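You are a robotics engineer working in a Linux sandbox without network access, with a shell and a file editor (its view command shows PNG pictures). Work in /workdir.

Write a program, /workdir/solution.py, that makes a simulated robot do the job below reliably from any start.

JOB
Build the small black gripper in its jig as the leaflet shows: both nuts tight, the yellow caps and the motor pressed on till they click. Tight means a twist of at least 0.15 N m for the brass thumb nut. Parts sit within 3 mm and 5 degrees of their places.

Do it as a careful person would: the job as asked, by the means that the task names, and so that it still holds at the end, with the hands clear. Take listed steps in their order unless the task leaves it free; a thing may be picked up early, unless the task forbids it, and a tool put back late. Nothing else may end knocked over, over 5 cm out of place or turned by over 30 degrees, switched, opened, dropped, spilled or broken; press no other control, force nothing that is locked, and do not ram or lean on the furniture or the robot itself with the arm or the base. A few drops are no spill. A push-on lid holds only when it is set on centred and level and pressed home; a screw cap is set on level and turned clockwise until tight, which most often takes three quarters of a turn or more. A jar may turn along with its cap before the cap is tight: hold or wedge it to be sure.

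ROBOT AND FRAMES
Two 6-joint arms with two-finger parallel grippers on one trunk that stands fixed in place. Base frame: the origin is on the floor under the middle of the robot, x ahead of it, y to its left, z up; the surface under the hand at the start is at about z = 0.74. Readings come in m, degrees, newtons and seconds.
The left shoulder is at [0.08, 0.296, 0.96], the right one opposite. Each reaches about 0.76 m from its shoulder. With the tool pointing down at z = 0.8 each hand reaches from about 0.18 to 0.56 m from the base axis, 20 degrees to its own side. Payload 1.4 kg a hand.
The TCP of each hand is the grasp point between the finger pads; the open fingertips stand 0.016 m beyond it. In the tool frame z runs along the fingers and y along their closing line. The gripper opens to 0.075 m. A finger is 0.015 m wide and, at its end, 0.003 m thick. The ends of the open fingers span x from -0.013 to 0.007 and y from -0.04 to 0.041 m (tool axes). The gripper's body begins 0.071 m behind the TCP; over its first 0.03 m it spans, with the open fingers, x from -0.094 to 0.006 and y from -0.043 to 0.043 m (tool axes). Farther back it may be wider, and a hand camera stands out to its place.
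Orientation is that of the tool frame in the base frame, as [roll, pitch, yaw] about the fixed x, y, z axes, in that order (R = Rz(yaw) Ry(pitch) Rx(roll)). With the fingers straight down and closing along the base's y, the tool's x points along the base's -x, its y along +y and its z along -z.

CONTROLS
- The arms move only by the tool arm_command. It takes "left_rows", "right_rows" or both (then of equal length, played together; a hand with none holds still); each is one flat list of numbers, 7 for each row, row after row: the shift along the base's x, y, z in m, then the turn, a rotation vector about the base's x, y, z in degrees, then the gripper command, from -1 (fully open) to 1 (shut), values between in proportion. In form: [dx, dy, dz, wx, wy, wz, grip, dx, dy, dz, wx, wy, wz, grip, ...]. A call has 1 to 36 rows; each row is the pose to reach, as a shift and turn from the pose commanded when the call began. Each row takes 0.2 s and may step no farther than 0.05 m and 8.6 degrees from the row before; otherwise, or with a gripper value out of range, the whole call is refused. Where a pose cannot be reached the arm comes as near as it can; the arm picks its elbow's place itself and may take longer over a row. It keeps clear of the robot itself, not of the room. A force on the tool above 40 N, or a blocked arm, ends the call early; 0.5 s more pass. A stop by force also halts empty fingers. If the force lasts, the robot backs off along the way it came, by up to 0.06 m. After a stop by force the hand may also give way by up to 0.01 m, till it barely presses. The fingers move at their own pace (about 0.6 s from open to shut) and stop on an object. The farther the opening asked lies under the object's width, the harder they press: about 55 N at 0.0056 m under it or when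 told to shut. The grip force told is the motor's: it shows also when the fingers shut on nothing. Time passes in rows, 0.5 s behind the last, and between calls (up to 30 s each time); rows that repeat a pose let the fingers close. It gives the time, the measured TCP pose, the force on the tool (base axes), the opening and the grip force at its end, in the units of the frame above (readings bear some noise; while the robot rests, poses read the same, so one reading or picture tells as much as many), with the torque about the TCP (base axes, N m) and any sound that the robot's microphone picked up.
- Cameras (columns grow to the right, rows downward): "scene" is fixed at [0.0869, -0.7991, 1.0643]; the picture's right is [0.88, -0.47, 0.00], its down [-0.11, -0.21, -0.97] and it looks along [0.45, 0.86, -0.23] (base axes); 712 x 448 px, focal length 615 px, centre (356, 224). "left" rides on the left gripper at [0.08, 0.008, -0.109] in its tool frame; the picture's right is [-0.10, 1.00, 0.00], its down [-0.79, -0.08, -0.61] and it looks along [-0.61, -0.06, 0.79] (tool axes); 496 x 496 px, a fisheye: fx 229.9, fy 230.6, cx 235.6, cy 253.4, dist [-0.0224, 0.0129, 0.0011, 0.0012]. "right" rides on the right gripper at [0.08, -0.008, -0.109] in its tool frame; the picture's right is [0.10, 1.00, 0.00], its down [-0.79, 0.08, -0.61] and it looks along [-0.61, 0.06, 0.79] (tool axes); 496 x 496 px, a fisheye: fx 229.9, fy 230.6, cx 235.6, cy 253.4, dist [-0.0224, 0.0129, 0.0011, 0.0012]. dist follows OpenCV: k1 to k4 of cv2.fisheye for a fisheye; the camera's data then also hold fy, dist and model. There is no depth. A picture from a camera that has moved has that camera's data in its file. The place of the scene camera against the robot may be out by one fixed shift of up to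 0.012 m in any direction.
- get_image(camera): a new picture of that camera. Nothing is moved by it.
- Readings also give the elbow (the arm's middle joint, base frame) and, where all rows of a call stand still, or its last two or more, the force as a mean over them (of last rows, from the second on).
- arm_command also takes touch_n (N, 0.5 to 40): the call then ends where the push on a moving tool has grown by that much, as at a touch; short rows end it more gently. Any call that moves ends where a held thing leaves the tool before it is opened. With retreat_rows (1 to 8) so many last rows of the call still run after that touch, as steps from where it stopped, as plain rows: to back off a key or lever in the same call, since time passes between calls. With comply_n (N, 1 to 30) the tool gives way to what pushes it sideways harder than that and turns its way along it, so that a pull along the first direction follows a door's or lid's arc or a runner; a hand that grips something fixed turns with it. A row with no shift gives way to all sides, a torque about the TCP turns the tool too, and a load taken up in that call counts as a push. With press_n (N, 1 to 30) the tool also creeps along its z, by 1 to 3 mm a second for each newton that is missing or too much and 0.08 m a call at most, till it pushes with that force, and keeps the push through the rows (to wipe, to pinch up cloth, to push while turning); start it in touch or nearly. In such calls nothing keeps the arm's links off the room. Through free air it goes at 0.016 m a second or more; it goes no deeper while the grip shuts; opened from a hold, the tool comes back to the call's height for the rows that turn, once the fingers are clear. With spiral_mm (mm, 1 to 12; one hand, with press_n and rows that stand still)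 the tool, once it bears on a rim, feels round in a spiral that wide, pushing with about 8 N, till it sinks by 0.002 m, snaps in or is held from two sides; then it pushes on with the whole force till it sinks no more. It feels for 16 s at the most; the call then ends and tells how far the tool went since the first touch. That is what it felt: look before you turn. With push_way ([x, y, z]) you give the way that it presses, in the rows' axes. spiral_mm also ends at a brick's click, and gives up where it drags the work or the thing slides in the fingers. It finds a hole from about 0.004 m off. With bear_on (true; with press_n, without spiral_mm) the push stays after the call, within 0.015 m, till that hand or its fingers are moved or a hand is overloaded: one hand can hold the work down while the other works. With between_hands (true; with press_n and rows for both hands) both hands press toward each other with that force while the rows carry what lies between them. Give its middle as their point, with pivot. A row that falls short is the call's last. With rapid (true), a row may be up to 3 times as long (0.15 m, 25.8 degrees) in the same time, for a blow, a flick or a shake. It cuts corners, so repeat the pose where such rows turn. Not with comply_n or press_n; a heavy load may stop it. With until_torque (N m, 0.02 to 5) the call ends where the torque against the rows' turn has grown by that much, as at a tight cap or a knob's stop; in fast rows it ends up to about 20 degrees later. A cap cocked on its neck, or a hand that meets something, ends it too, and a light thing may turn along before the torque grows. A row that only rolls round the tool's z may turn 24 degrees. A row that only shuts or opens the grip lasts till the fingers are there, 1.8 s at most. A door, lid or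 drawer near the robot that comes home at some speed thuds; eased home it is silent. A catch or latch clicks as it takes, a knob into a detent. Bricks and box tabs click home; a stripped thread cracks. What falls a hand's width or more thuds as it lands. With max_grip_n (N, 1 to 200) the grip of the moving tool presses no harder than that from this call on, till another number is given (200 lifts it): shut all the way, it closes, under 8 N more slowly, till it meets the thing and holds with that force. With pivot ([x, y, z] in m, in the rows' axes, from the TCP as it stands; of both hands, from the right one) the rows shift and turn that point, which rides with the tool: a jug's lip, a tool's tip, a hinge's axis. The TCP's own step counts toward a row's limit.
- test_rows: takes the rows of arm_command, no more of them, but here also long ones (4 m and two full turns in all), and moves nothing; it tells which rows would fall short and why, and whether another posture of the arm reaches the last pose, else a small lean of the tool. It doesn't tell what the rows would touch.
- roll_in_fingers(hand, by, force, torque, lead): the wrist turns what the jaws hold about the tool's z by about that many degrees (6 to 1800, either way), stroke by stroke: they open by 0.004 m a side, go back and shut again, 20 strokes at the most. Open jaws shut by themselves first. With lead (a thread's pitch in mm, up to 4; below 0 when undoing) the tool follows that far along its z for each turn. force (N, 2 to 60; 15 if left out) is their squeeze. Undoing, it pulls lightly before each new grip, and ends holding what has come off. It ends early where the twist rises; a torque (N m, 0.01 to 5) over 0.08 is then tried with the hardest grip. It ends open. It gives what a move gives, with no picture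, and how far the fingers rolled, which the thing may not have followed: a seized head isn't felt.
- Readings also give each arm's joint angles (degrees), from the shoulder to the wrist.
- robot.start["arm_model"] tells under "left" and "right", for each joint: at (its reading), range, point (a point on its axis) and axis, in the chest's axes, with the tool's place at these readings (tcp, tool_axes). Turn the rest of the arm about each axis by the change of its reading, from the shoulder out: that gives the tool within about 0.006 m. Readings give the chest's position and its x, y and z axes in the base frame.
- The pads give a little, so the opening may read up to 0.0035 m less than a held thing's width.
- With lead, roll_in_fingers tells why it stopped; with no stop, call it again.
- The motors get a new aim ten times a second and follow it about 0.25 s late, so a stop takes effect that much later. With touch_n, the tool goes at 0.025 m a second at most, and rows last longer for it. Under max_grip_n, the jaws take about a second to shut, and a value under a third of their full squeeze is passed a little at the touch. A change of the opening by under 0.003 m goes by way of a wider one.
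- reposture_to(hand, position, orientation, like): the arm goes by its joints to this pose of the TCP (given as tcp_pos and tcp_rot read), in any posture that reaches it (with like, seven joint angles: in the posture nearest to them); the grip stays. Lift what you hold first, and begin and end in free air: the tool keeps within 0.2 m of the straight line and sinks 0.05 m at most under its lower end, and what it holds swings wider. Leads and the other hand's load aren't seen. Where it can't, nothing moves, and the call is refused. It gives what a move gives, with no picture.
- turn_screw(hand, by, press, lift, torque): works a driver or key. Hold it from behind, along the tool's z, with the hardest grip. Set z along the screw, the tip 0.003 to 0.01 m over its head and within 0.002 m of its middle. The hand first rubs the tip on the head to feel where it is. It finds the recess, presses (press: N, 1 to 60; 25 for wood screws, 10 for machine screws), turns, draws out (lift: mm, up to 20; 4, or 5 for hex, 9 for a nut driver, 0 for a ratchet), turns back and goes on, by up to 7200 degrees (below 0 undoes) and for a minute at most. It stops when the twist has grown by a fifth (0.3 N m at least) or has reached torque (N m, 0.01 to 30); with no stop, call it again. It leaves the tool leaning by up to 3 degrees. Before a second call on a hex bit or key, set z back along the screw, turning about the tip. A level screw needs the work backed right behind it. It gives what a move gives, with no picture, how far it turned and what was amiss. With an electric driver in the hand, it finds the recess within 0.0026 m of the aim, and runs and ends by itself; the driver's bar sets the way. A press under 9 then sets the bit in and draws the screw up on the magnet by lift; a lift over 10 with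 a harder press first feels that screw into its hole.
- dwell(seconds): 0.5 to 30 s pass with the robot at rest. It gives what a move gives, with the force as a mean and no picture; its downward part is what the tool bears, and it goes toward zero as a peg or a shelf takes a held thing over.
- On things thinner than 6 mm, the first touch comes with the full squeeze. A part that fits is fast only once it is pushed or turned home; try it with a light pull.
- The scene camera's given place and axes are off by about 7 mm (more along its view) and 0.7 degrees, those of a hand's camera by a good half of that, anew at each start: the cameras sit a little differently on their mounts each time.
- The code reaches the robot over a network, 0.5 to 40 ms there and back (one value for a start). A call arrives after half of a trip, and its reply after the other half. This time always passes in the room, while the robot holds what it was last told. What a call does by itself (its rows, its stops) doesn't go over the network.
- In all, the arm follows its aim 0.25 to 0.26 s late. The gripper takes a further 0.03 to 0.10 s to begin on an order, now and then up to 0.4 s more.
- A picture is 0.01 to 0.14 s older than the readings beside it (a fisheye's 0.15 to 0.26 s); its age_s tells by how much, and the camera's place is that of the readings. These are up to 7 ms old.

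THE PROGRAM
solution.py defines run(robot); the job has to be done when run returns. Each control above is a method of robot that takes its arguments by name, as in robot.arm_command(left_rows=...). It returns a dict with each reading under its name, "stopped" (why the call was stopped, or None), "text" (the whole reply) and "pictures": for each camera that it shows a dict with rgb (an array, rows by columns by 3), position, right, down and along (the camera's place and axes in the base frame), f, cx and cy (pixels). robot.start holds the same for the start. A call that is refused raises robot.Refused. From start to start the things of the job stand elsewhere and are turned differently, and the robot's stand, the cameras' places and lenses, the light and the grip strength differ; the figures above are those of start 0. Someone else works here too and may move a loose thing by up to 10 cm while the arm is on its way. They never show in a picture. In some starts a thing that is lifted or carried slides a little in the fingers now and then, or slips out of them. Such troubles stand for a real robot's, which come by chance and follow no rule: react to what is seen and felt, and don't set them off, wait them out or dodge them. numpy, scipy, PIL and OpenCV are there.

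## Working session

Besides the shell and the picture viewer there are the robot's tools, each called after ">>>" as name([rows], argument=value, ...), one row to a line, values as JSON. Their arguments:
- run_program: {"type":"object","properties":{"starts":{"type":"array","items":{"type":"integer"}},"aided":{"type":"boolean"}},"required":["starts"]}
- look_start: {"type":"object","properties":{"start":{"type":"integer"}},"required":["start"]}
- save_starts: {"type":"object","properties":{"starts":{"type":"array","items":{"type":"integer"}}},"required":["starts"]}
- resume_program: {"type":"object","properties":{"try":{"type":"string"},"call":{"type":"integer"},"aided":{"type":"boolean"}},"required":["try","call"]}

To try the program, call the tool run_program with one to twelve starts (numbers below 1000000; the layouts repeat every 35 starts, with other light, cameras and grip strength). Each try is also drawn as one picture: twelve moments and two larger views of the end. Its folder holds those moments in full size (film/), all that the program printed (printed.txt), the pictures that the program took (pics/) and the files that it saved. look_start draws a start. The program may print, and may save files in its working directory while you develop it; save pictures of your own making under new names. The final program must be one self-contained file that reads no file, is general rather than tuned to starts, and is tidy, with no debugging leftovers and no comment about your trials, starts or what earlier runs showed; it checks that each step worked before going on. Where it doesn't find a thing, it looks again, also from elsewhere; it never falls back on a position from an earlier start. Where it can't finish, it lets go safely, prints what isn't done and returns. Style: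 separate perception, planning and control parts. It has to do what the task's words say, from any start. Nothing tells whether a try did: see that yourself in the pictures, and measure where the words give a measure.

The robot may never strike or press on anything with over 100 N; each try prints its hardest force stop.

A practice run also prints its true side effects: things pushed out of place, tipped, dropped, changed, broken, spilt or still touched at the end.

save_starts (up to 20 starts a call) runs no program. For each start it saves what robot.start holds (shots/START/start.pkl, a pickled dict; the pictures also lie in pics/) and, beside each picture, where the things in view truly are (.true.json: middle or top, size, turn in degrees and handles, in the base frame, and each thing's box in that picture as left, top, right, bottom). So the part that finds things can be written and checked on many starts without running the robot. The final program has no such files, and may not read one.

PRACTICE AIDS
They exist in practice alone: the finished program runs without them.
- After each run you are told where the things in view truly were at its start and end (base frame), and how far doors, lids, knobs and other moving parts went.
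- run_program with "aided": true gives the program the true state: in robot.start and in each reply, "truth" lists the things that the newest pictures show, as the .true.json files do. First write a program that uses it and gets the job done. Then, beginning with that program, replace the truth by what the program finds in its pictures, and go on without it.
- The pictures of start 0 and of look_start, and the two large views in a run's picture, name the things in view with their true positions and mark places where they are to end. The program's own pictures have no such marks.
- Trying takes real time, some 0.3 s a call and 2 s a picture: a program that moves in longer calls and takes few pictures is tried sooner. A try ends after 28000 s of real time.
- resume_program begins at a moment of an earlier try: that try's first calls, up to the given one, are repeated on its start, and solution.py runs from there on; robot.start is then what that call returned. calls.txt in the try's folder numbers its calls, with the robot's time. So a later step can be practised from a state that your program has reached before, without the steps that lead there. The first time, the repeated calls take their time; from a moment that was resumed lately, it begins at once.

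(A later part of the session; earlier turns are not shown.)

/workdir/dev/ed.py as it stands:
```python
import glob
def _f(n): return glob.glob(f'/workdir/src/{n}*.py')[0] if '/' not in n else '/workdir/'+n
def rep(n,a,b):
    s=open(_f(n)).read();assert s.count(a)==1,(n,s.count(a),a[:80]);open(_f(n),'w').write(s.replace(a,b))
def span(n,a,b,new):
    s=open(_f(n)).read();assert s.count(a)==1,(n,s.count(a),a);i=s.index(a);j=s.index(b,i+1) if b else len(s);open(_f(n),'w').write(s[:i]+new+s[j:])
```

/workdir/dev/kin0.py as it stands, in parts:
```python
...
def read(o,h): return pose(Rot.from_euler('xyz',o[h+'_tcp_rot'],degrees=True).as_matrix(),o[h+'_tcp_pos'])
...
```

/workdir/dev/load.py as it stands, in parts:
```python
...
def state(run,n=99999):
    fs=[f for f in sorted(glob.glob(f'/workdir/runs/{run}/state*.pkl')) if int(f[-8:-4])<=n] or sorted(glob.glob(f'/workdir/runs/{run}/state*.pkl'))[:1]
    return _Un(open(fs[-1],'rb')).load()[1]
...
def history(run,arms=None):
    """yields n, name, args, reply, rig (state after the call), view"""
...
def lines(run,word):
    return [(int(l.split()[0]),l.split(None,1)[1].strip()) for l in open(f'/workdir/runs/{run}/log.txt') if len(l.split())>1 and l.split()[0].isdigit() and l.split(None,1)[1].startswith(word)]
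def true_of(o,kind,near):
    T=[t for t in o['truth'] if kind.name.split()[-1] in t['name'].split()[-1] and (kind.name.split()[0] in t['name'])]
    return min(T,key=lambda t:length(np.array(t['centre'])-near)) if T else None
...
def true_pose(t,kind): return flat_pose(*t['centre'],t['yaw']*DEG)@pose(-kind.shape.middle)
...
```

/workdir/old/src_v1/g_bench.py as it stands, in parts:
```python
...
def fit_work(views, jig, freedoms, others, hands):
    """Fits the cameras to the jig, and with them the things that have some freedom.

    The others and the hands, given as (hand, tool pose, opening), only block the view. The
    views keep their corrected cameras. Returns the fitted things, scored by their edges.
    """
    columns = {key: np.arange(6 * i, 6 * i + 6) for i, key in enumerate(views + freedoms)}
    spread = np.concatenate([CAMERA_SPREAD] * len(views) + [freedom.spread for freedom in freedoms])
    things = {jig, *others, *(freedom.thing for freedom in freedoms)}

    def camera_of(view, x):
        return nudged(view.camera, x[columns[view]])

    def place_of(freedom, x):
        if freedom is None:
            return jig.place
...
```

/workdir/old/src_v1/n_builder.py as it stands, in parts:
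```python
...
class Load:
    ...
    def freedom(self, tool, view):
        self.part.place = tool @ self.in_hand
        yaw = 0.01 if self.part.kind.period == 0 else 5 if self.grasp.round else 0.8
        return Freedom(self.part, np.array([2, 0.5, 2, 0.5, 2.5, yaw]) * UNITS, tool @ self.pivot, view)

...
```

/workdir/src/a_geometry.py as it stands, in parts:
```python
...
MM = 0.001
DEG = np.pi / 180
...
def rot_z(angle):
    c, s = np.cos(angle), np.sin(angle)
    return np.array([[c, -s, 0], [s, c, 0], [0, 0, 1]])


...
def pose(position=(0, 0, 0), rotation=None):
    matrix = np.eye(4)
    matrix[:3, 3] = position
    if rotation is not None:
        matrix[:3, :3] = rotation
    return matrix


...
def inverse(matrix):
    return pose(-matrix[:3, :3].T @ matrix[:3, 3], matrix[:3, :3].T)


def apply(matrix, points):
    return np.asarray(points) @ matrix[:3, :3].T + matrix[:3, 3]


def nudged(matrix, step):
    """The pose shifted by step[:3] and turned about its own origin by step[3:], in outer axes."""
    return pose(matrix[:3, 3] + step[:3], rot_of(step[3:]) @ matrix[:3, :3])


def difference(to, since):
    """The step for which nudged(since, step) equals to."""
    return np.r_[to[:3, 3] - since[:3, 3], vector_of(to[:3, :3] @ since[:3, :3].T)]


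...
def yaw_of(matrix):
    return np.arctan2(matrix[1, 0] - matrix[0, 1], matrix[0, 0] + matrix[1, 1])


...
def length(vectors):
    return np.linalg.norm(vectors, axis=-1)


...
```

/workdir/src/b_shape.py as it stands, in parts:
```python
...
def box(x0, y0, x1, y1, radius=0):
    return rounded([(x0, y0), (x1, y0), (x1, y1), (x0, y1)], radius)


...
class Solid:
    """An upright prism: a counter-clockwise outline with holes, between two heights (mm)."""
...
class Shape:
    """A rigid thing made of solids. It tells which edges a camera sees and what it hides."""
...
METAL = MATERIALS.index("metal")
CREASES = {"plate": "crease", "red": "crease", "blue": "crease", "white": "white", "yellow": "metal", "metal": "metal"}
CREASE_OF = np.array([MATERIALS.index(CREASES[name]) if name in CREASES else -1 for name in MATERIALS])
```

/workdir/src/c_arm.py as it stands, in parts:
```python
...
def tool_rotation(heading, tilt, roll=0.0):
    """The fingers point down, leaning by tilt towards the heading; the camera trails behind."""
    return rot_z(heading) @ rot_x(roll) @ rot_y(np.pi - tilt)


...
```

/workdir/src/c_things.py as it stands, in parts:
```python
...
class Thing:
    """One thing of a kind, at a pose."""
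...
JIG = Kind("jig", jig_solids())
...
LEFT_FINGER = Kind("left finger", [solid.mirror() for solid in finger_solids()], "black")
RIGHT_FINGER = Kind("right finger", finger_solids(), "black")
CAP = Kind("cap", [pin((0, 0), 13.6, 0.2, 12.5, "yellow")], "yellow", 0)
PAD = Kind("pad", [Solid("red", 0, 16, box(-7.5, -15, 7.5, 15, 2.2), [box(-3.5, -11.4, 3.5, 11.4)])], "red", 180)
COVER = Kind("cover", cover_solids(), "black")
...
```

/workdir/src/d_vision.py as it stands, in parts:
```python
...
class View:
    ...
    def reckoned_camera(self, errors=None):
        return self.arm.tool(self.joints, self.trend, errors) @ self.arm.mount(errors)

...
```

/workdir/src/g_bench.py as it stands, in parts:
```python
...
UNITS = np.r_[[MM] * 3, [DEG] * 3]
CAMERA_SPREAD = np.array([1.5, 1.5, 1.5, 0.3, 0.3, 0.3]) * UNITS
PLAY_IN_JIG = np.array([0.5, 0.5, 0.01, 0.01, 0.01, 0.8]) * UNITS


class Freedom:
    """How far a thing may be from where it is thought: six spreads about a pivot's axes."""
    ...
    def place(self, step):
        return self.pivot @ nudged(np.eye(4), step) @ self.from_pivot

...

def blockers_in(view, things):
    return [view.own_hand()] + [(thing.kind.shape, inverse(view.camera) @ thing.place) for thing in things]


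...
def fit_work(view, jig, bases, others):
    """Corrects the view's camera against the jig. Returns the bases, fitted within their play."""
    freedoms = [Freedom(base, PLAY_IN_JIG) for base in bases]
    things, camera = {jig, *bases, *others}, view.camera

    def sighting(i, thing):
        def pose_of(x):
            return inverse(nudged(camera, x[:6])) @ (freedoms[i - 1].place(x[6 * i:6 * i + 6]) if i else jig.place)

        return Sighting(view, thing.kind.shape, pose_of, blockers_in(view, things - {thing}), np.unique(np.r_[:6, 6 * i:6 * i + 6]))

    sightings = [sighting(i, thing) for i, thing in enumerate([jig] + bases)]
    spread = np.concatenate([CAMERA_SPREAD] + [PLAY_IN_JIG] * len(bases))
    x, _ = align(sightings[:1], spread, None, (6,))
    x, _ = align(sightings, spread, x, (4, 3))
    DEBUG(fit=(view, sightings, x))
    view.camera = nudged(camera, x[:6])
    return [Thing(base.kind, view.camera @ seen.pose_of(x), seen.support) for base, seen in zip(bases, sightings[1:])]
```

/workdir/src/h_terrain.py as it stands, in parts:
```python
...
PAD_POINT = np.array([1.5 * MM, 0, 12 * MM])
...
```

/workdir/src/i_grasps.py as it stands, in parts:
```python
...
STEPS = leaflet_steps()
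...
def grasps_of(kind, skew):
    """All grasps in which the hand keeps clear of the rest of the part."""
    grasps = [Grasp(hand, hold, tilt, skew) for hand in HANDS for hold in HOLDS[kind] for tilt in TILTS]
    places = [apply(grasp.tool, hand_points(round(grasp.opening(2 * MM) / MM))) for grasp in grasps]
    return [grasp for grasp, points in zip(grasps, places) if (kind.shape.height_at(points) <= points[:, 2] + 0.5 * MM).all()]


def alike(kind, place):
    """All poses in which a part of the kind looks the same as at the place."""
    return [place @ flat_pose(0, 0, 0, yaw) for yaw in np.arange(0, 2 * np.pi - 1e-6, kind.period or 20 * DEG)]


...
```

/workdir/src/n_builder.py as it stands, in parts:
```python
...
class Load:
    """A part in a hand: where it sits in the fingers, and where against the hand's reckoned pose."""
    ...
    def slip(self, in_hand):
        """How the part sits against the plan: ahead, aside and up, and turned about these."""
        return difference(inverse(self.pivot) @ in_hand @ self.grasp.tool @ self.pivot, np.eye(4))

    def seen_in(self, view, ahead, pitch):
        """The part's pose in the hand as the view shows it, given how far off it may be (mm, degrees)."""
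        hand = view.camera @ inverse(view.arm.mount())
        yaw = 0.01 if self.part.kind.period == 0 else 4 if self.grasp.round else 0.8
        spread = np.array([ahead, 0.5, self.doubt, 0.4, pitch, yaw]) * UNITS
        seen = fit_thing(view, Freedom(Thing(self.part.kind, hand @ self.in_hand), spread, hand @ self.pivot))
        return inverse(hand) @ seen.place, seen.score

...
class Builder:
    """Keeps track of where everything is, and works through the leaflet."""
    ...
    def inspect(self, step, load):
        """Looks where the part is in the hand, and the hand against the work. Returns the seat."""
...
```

View /tmp/a.png

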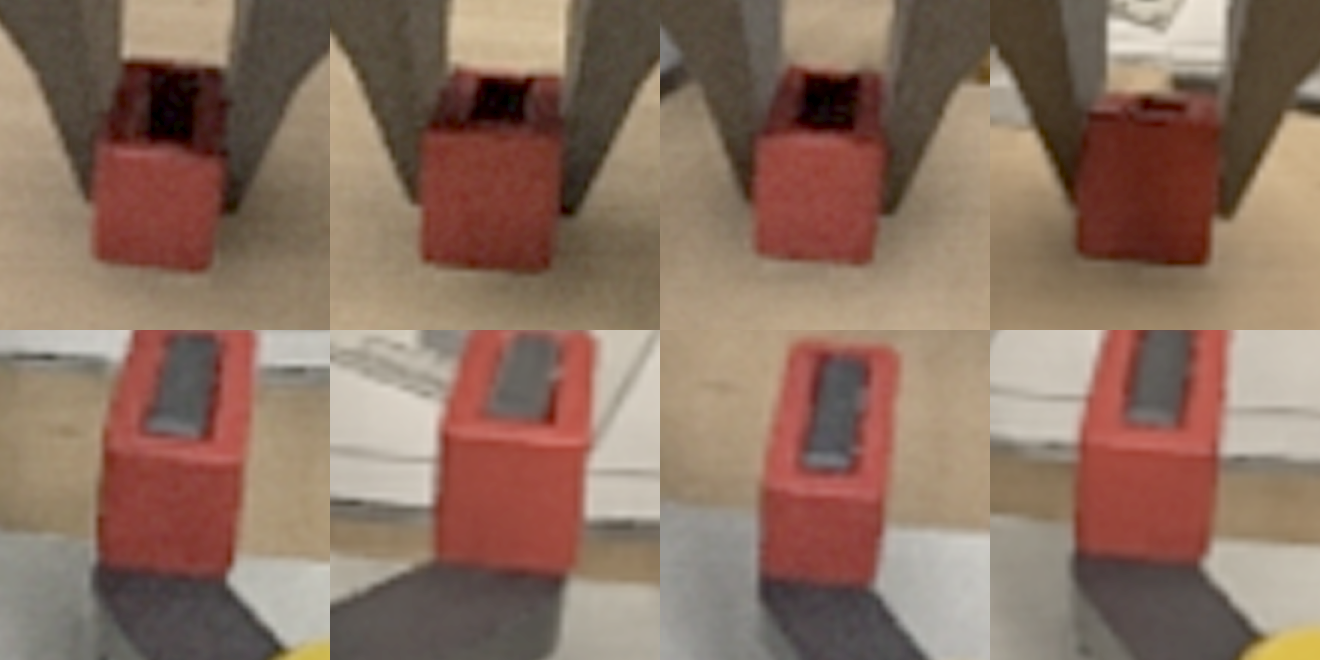

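```bash
cd /workdir && cat > dev/mkins.py <<'E'
# for every insertion: the load as picked, the views, and the tool's pose when home
exec(open('/workdir/dev/load.py').read())
import os,re
for run in [os.path.basename(d) for a in sys.argv[1:] for d in sorted(glob.glob(f'/workdir/runs/{a}*'))]:
    R=pickle.load(open(f'/tmp/set_{run}.pkl','rb'));heads=[n for n,l in lines(run,'==')]+[99999]
    stirs=dict(lines(run,'stir -1'));tools={n:(rig.tool('left'),rig.tool('right'),o.get('truth')) for n,name,k,o,rig,v in history(run) if n in stirs}
    out=[]
    for a,z in zip(heads,heads[1:]):
        rs=[r for r in R if a<r['n']<=z];sh=[r for r in rs if r['what']=='shut'];w=[r for r in rs if r['what']=='watch']
        if not sh or not w: continue
        r=sh[0];b=state(run,a);st=STEPS[r['label']];t=true_of(r,st.kind,r['tool'][:3,3])
        G=[g for g in grasps_of(st.kind,0) if g.hand==r['hand'] and abs(g.width/MM-r['width'])<.01 and abs(g.tilt/DEG-r['tilt'])<.01]
        if len(G)>1:
            if not t: continue
            G.sort(key=lambda g:min(length(difference(q@g.tool,r['tool'])/U*(.2,.2,.2,1,1,1)) for q in alike(st.kind,true_pose(t,st.kind))))
        before=np.array(re.findall(r'\[([^\]]*)\]',r['line'])[0].split(),float)*U
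        home=[n for n in stirs if a<n<=z]
        out.append(dict(run=run,n=w[-1]['n'],label=r['label'],hand=r['hand'],grasp=G[0],before=before,shut=r,watch=w,jig=b.jig.place,built={k:t.place for k,t in b.built.items()},home=tools[home[-1]][r['hand']=='right'] if home else None))
    pickle.dump(out,open(f'/tmp/ins_{run}.pkl','wb'));print(run,len(out),end='; ')
E
python dev/mkins.py 024 026; cat > dev/t_ins.py <<'E'
exec(open('/workdir/dev/load.py').read())
def DEBUG(*a,**k):pass
def TRUE(*a):return ''
class R0:
    def look(s,h): s.r['view'].camera=s.r['view'].reckoned_camera();return s.r['view']
    def tool(s,h): return s.r['tool']
def inserts(word): return [c for f in sorted(glob.glob('/tmp/ins_*')) for c in pickle.load(open(f,'rb')) if word in c['label']]
def evaluate(C,show=False):
    out=[]
    for c in C:
        st=STEPS[c['label']];b=Builder.__new__(Builder);b.rig=R0();b.jig=Thing(JIG,c['jig']);b.built={k:Thing(STEPS[k].kind,p) for k,p in c['built'].items()};g=c['grasp']
        pv=pose(PAD_POINT,tool_rotation(0,g.tilt).T);load=Load(Thing(st.kind,None),g,pv@nudged(np.eye(4),c['before'])@inverse(g.tool@pv),.4)
        b.rig.r=c['shut'];load.in_hand,_=load.seen_in(b.rig.look(0),1.5,.5)
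        for b.rig.r in c['watch'][-2:]: seat=b.inspect(st,load)
        ih,s=load.seen_in(b.rig.look(0),1.2,1.3)
        ax=rot_z(yaw_of(b.rig.tool(0)@pv));row=np.full(9,np.nan);row[3]=s;row[4]=load.slip(ih)[4]/DEG;row[5]=(load.slip(ih)-c['before'])[0]/MM
        if c['home'] is not None: row[:3]=ax.T@((c['home']@load.reckoned)[:3,3]-seat[:3,3])/MM
        base,pt=st.anchors[0];tp=true_of(b.rig.r,st.kind,b.rig.tool(0)[:3,3])
        tb=base in STEPS and true_of(b.rig.r,STEPS[base].kind,b.built[base].middle)
        if tb and tp:
            ts=true_pose(tb,STEPS[base].kind)@inverse(STEPS[base].seat)@st.seat
            row[6:]=ax.T@((apply(b.rig.tool(0)@load.reckoned,st.kind.shape.middle)-apply(seat,st.kind.shape.middle))-(tp['centre']-apply(ts,st.kind.shape.middle)))/MM
        out.append(row)
        if show: print(c['run'],c['n'],c['label'],round(g.tilt/DEG),row.round(1))
    out=np.array(out);print('home xyz, support, pitch, d-ahead, true xyz\n',np.nanmean(out,0),'\n',np.nanstd(out,0));return out
if __name__=='__main__' and len(sys.argv)>1:
    for w in sys.argv[1:]: print(w);evaluate(inserts(w))
E
python dev/t_ins.py pad
sed -i 's/"plate": "crease", "red": "crease", "blue": "crease"/"plate": "crease", "red": "metal", "blue": "metal"/' src/b_shape.py; python dev/t_ins.py pad
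```

```text
024_start0 17; 024_start36 18; 024_start37 17; 024_start38 12; 024_start39 13; 024_start42 17; 024_start43 7; 024_start47 17; 024_start50 19; 024_start51 21; 024_start52 17; 024_start54 18; 026_start73 20; 026_start74 20; 026_start75 21; 026_start76 19; 026_start78 6; 026_start79 19; 026_start80 20; 026_start81 19; 026_start83 15; 026_start84 20; 026_start85 19; 026_start88 23; pad
home xyz, support, pitch, d-ahead, true xyz
 [-0.87 -0.49  0.47  0.47  0.69  1.66  0.55  0.05  0.29] 
 [2.31 1.52 1.84 0.07 0.95 1.22 1.18 0.73 1.24]
pad
home xyz, support, pitch, d-ahead, true xyz
 [-0.69 -0.5   0.46  0.55  0.78  1.89  0.78  0.05  0.26] 
 [2.58 1.55 1.81 0.07 0.9  1.38 1.17 0.73 1.19]
```

```bash
cd /workdir && cat > /tmp/t1.py <<'E'
__name__='x';exec(open('/workdir/dev/t_ins.py').read())
C=inserts('pad')
for (z0,z1,w,l,r,sw,sl) in ((.3,15.7,7.4,14.8,.8,3.5,11.4),(.5,15.5,7.3,14.6,.8,3.5,11.4),(.5,15.5,7.3,14.6,.8,4,12),(.3,15.4,7.3,14.5,0,3.8,11.8)):
    PAD.shape=Shape([Solid("red",z0,z1,box(-w,-l,w,l,r),[box(-sw,-sl,sw,sl)])]);print(z0,z1,w,l,r,sw,sl);evaluate(C,r==0)
E
python /tmp/t1.py
```

```text
0.3 15.7 7.4 14.8 0.8 3.5 11.4
home xyz, support, pitch, d-ahead, true xyz
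 [-2.16 -0.45  1.01  0.55  0.5   0.41 -0.71  0.08  0.81] 
 [2.46 1.59 1.78 0.06 0.86 1.25 1.14 0.82 1.2 ]
0.5 15.5 7.3 14.6 0.8 3.5 11.4
home xyz, support, pitch, d-ahead, true xyz
 [-3.3  -0.43  1.41  0.54  0.18 -0.77 -1.88  0.09  1.22] 
 [2.39 1.6  1.78 0.06 0.76 1.2  1.2  0.86 1.19]
0.5 15.5 7.3 14.6 0.8 4 12
home xyz, support, pitch, d-ahead, true xyz
 [-3.28 -0.46  1.45  0.54  0.19 -0.75 -1.87  0.06  1.27] 
 [2.38 1.63 1.77 0.07 0.77 1.2  1.17 0.88 1.21]
0.3 15.4 7.3 14.5 0 3.8 11.8
024_start0 430 left pad 35 [-3.4 -1.3  1.9  0.5  1.2 -0.3 -1.7  1.7  0.9]
024_start0 455 right pad 30 [-1.3 -1.9  1.   0.5 -0.3  0.9 -0.9 -0.3  1.3]
024_start36 466 left pad 35 [-3.8 -0.2  1.5  0.5  0.4 -0.3 -1.6  1.2  0.7]
024_start36 491 right pad 30 [-2.5 -1.2  1.2  0.6  0.   0.7 -1.7 -0.7  1.3]
024_start37 484 left pad 30 [-4.3  1.1  1.   0.5 -0.1 -0.9 -0.7  1.   0.9]
024_start37 516 right pad 40 [-1.1  0.7  0.8  0.6 -0.4  0.8 -2.1  0.4  0.4]
024_start42 491 left pad 24 [-2.9  0.9  0.9  0.4  0.9 -0.1  1.   0.4  0.4]
024_start42 515 right pad 24 [-2.8  2.7  1.5  0.4  2.1  0.  -1.3  0.6  0.7]
024_start47 481 left pad 35 [-2.3 -0.4  0.5  0.6  0.3  1.7 -1.1  1.1  0.5]
024_start47 505 right pad 40 [-5.6  0.3  0.9  0.5  0.7 -1.3 -2.8  0.1  0.8]
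024_start50 744 left pad 45 [-2.4  0.3  0.5  0.7  0.1 -0.8 -2.1  0.6  0.5]
024_start50 798 right pad 40 [-3.1 -2.4  1.4  0.7  0.1 -0.6 -1.9 -0.5  0.9]
024_start51 531 left pad 40 [-4.5 -0.9  0.6  0.6  0.1 -1.3 -1.9  0.4  0.2]
024_start51 556 right pad 45 [ 9.   2.9 11.8  0.6 -0.7  1.4 -2.  -1.6  0.2]
024_start51 587 right pad 50 [-5.3 -0.8  1.3  0.6  2.4 -4.3 -3.6 -0.8  1.3]
024_start52 465 left pad 35 [-2.7 -2.1  1.   0.6 -0.9  2.3 -1.1  0.5  0.3]
024_start52 524 right pad 40 [-4.   4.   0.1  0.5 -1.7 -1.  -1.4  0.3  0.6]
024_start54 655 left pad 40 [-3.6 -2.7  0.9  0.5 -0.7  0.6 -0.9 -0.2  0.6]
024_start54 698 right pad 35 [-1.8  0.7  2.5  0.6 -0.5 -1.8 -0.9 -1.1  6.4]
026_start73 498 left pad 30 [-4.2 -0.8  0.5  0.5  0.2 -0.4 -1.1  0.6  1.5]
026_start73 526 right pad 30 [-2.4 -0.5  2.2  0.5  1.3 -1.1 -2.2 -0.7  1.1]
026_start74 463 left pad 24 [-3.7  0.5  1.8  0.5  1.   0.2 -0.8  0.9  1. ]
026_start74 512 right pad 30 [-3.4  0.3  1.8  0.5  0.9  0.6 -1.9  1.1  1.1]
026_start75 587 left pad 35 [-5.1 -2.4  1.4  0.5 -0.1 -0.4 -2.7  1.3  0.8]
026_start75 643 right pad 35 [-4.8  1.   1.7  0.6  0.7 -0.8 -3.   0.   1.6]
026_start76 524 left pad 50 [-6.4 -3.  -0.1  0.7 -0.7 -2.3 -4.1  0.   0.6]
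026_start76 569 right pad 40 [-1.4 -0.2  0.5  0.6 -0.5  0.1 -0.6 -1.  -0. ]
026_start79 520 left pad 35 [-3.1 -2.6  1.3  0.6 -0.5 -0.4 -2.2  0.1  0.6]
026_start79 545 right pad 30 [-2.2 -1.4  1.   0.5  1.  -1.3 -0.6 -0.3  0.7]
026_start80 547 left pad 45 [-3.5 -0.6  0.5  0.6  0.  -1.3 -2.9  1.1  1. ]
026_start80 605 right pad 40 [-2.1 -0.5  1.6  0.7 -0.5 -1.4 -1.4  0.   1.1]
026_start81 416 left pad 35 [-3.8  0.7  0.9  0.5  1.  -0.7 -2.1  1.   1.3]
026_start81 444 right pad 30 [-3.6 -1.8  2.5  0.5  1.  -1.2 -2.3 -0.4  1.4]
026_start83 472 left pad 45 [-3.9  0.3  1.3  0.6  0.8  0.3 -2.2  1.6  1. ]
026_start84 400 left pad 35 [-6.9 -2.9  2.3  0.6  0.1 -1.7 -2.3  0.5  1.4]
026_start84 446 right pad 30 [-2.3 -0.7  0.4  0.5 -0.4 -1.6 -0.3 -1.1  0.8]
026_start85 470 left pad 40 [-0.8 -3.5  1.1  0.6 -0.1  0.7  1.9 -0.1  6. ]
026_start85 520 right pad 40 [-1.   0.2  1.1  0.6 -0.4 -1.3 -1.9 -1.   1. ]
026_start88 550 left pad 30 [-4.6  0.7  1.7  0.5 -0.2 -2.  -2.5  1.   1.7]
026_start88 577 right pad 35 [ nan  nan  nan  0.5 -0.2 -1.4 -3.1 -0.7  0.8]
026_start88 659 right pad 40 [ nan  nan  nan  0.6 -1.   0.4 -2.3 -1.8  0.7]
026_start88 741 right pad 30 [ nan  nan  nan  0.5 -0.1 -0.2  0.1 -2.2  0.8]
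026_start88 840 right pad 30 [-4.7  0.7  2.1  0.5  0.1 -1.3 -1.5  0.6  1.9]
home xyz, support, pitch, d-ahead, true xyz
 [-3.06 -0.42  1.48  0.55  0.15 -0.53 -1.65  0.08  1.14] 
 [2.39 1.62 1.77 0.07 0.81 1.17 1.11 0.92 1.2 ]
```

```bash
cd /workdir && python - <<'E'
exec(open('dev/ed.py').read())
rep('c_things','box(-7.5, -15, 7.5, 15, 2.2)','box(-7.5, -15, 7.5, 15, 1.0)')
rep('dev/t_ins.py',"out=np.array(out);print(","out=np.array(out);out[out[:,2]>5,:3]=np.nan;out[abs(out[:,8])>4,6:]=np.nan;print(")
rep('dev/t_ins.py',"'home xyz, support, pitch, d-ahead, true xyz\\n',np.nanmean(out,0),'\\n',np.nanstd(out,0)","np.nanmean(out,0),np.nanstd(out,0),np.nanmax(abs(out[:,6:8]-np.nanmean(out[:,6:8],0)),0)")
rep('dev/t_ins.py',"print(w);evaluate","print(w.ljust(10),end='');evaluate")
E
python dev/t_ins.py pad cap finger pinion nut motor sensor "gear link" "idler link" cover &
cat > /tmp/t1.py <<'E'
__name__='x';exec(open('/workdir/dev/t_ins.py').read())
C=inserts('pad')
src=open('/workdir/src/g_bench.py').read()
for play,reach in(("Freedom(base, PLAY_IN_JIG*(1,1,1,1,1,1), base.place@pose((0,.012,0)))","(4, 3)"),("Freedom(base, PLAY_IN_JIG*(1,1,1,1,1,2.5), base.place@pose((0,.012,0)))","(7, 4, 3)"),("Freedom(base, PLAY_IN_JIG*(.4,.4,1,1,1,2), base.place@pose((0,.012,0)))","(7, 4, 3)")):
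    exec(src.replace("Freedom(base, PLAY_IN_JIG) for","(%s if 'finger' in base.kind.name else Freedom(base, PLAY_IN_JIG)) for"%play).replace("[PLAY_IN_JIG] * len(bases)","[f.spread for f in freedoms]").replace("spread, x, (4, 3))","spread, x, %s)"%reach))
    evaluate(C)
E
python /tmp/t1.py > /tmp/o1; wait; cat /tmp/o1
```

```text
pad       [-0.87 -0.56  0.14  0.55  0.78  2.03  0.8   0.1  -0.03] [1.56 1.48 0.62 0.07 0.93 1.33 1.   0.77 0.44] [3.25 2.05]
cap       [-0.13 -0.46 -0.83  0.49 -0.07  0.76 -1.06 -0.25  0.6 ] [1.77 1.71 1.98 0.1  1.65 1.12 2.74 2.58 0.76] [15.4  20.01]
finger    [ 0.29 -0.06 -0.66  0.51  0.52  0.76  0.12 -0.3   0.42] [1.22 0.65 0.67 0.05 1.11 1.11 2.88 2.86 0.88] [16.17 14.87]
pinion    [-0.44 -0.06  0.33  0.53 -0.32 -0.69  0.12 -0.2   0.54] [1.2  0.69 0.53 0.1  0.69 1.35 1.76 0.55 0.69] [6.84 1.21]
nut       [-0.91 -0.2  -0.75  0.58  1.38 -0.03 -0.55 -0.02 -0.12] [0.84 0.7  0.73 0.07 0.59 0.94 0.86 0.52 0.53] [1.99 0.99]
motor     [ 0.22 -1.19 -1.43  0.66 -0.92  1.43   nan   nan   nan] [0.62 0.61 1.35 0.05 0.33 1.24  nan  nan  nan] [nan nan]
sensor    [-0.15  0.08 -0.43  0.49  2.36  1.34  0.51  0.22 -0.63] [0.82 0.58 0.78 0.08 1.88 0.92 1.22 0.56 0.68] [4.12 1.14]
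gear link [ 0.37 -0.16  1.    0.6  -0.88 -0.34 -0.12 -0.05  0.51] [1.13 0.85 0.83 0.06 0.83 0.9  0.8  0.49 1.23] [1.66 1.29]
idler link[-0.97 -0.03 -0.55  0.55 -0.58  2.01 -0.43 -0.47 -0.63] [2.24 0.83 1.1  0.1  1.15 2.59 2.02 0.59 1.14] [8.58 1.61]
cover     [ 1.54  0.3  -0.97  0.41  0.23  1.39  2.63  0.11 -0.75] [4.3  0.97 0.75 0.07 0.63 1.37 4.19 0.46 0.44] [13.43  1.17]
[-0.87 -0.56  0.14  0.55  0.78  2.03  0.8   0.1  -0.03] [1.56 1.48 0.62 0.07 0.93 1.33 0.99 0.77 0.44] [3.25 2.04]
[-0.9  -0.53  0.17  0.55  0.78  2.03  0.77  0.12 -0.02] [1.54 1.49 0.62 0.07 0.93 1.33 1.01 0.75 0.44] [3.5  1.99]
[-0.88 -0.53  0.16  0.55  0.78  2.03  0.81  0.13 -0.03] [1.42 1.48 0.62 0.07 0.93 1.33 0.89 0.76 0.44] [1.9  1.97]/workdir/dev/t_ins.py:25: RuntimeWarning: Mean of empty slice
  out=np.array(out);out[out[:,2]>5,:3]=np.nan;out[abs(out[:,8])>4,6:]=np.nan;print(np.nanmean(out,0),np.nanstd(out,0),np.nanmax(abs(out[:,6:8]-np.nanmean(out[:,6:8],0)),0));return out
numpy/lib/_nanfunctions_impl.py:2015: RuntimeWarning: Degrees of freedom <= 0 for slice.
  var = nanvar(a, axis=axis, dtype=dtype, out=out, ddof=ddof,
/workdir/dev/t_ins.py:25: RuntimeWarning: All-NaN slice encountered
  out=np.array(out);out[out[:,2]>5,:3]=np.nan;out[abs(out[:,8])>4,6:]=np.nan;print(np.nanmean(out,0),np.nanstd(out,0),np.nanmax(abs(out[:,6:8]-np.nanmean(out[:,6:8],0)),0));return out
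```

```bash
cd /workdir && python - <<'E'
exec(open('dev/ed.py').read())
rep('g_bench','''PLAY_IN_JIG = np.array([0.5, 0.5, 0.01, 0.01, 0.01, 0.8]) * UNITS
''','')
rep('g_bench','''def blockers_in(''','''def play_of(part):
    """The freedom that a part keeps in its seat; a finger swings a little about its two pins."""
    if part.kind in (LEFT_FINGER, RIGHT_FINGER):
        return Freedom(part, np.array([0.25, 0.25, 0.01, 0.01, 0.01, 1.6]) * UNITS, part.place @ pose((0, 12 * MM, 0)))
    return Freedom(part, np.array([0.5, 0.5, 0.01, 0.01, 0.01, 0.8]) * UNITS)


def blockers_in(''')
rep('g_bench','[Freedom(base, PLAY_IN_JIG) for base in bases]','[play_of(base) for base in bases]')
rep('g_bench','[PLAY_IN_JIG] * len(bases)','[freedom.spread for freedom in freedoms]')
rep('g_bench','spread, x, (4, 3))','spread, x, (6, 4, 3))')
E
cat > /tmp/t1.py <<'E'
__name__='x';exec(open('/workdir/dev/t_ins.py').read())
for w in sys.argv[1:]:
    C=inserts(w);O=evaluate(C)
    for c,o in zip(C,O):
        if np.nanmax(np.r_[abs(o[[0,1]])-.5,abs(o[[6,7]]),0])>3.5: print(c['run'],c['n'],c['label'],round(c['grasp'].tilt/DEG),round(c['grasp'].width/MM),o.round(1))
E
python /tmp/t1.py cap sensor > /tmp/o1 & python /tmp/t1.py pad finger pinion cover "idler link"; wait; cat /tmp/o1
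```

```text
[-0.91 -0.53  0.17  0.55  0.78  2.03  0.78  0.12 -0.02] [1.48 1.47 0.62 0.07 0.93 1.33 0.97 0.76 0.44] [3.11 1.97]
024_start51 587 right pad 50 15 [-4.1 -0.7  0.8  0.7  2.7 -3.1 -2.3 -0.6  1. ]
026_start84 400 left pad 35 15 [-4.  -2.7  1.   0.6  0.6  1.1  0.6  0.8  0.3]
[ 0.27 -0.05 -0.62  0.51  0.52  0.76  0.12 -0.3   0.44] [1.24 0.65 0.67 0.05 1.11 1.11 2.89 2.84 0.87] [16.3  14.76]
024_start39 336 left finger 10 15 [ -0.1  -0.5   1.6   0.5   1.6   0.5 -16.2  14.5   2.7]
024_start50 498 right finger 30 15 [ nan  nan  nan  0.6  0.1  2.4 -5.9 -8.6  1.4]
024_start54 367 right finger 17 15 [ nan  nan  nan  0.5 -0.6  0.5 -3.7 -5.4  1.8]
[-0.49 -0.06  0.37  0.53 -0.32 -0.69  0.08 -0.19  0.58] [1.21 0.7  0.55 0.1  0.69 1.35 1.76 0.55 0.7 ] [6.89 1.23]
024_start39 265 pinion 10 8 [3.1 0.2 0.  0.4 1.8 2.5 5.2 0.4 0.5]
024_start51 247 pinion 17 8 [-4.9  1.8 -0.6  0.3  0.3  0.9  7.  -0.5 -0.7]
[ 1.54  0.29 -0.97  0.41  0.23  1.39  2.64  0.1  -0.74] [4.3  0.96 0.75 0.07 0.63 1.37 4.19 0.46 0.44] [13.41  1.15]
024_start36 530 cover 10 54 [ 2.4  0.3 -1.5  0.4  2.2  4.2  3.8 -0.  -0.7]
024_start37 561 cover 10 54 [12.6 -1.1 -1.1  0.2  0.4 -2.5 13.1 -0.3 -0.2]
024_start42 569 cover 10 54 [15.1 -0.3 -1.3  0.2  1.1  1.  16.   0.3 -1.5]
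[-1.01 -0.05 -0.54  0.55 -0.58  2.01 -0.46 -0.48 -0.62] [2.24 0.83 1.1  0.1  1.15 2.59 2.03 0.59 1.14] [8.56 1.62]
024_start42 165 left idler link 35 13 [-10.6   1.   -3.3   0.3  -1.3  -2.3  -9.    1.1  -3.7]
026_start76 189 right idler link 50 13 [-7.  -0.1 -4.   0.4  0.4 -0.1 -4.4 -1.1 -3.3]
026_start79 198 left idler link 24 13 [-4.6  1.  -2.   0.4 -1.7  2.7 -5.4 -0.3 -1.1]
026_start80 193 right idler link 35 13 [-3.6  0.9 -2.6  0.4 -2.1  3.6 -3.9  0.3 -1.7]
026_start84 132 left idler link 24 13 [-4.7 -0.7 -1.4  0.4 -2.3  3.8 -3.3 -0.2 -1.8]
[-0.15 -0.45 -0.81  0.49 -0.07  0.76 -1.08 -0.25  0.62] [1.77 1.71 1.99 0.1  1.65 1.12 2.75 2.58 0.76] [15.49 20.03]
024_start39 439 left gear cap 10 14 [ -2.5  -1.   -5.    0.6  -0.8   0.5 -15.4  -4.2   2.5]
024_start39 470 left gear cap 17 14 [ -7.6  -3.3  -5.6   0.6  -1.4   1.1 -16.6  -5.4  -0.1]
024_start39 501 left gear cap 0 14 [  3.6  -8.7  -8.4   0.6  -1.    1.4  -3.2 -20.3  -0.4]
026_start85 428 right gear cap 40 14 [ 3.5 -0.3 -1.9  0.4  1.3  5.9  5.1 -0.6 -0.9]
[-0.15  0.07 -0.44  0.49  2.36  1.34  0.52  0.21 -0.63] [0.83 0.57 0.78 0.08 1.88 0.92 1.23 0.55 0.68] [4.14 1.12]
024_start42 242 sensor 30 24 [-2.6  0.5  0.6  0.2  1.8  3.1 -3.6  1.   0.6]
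```

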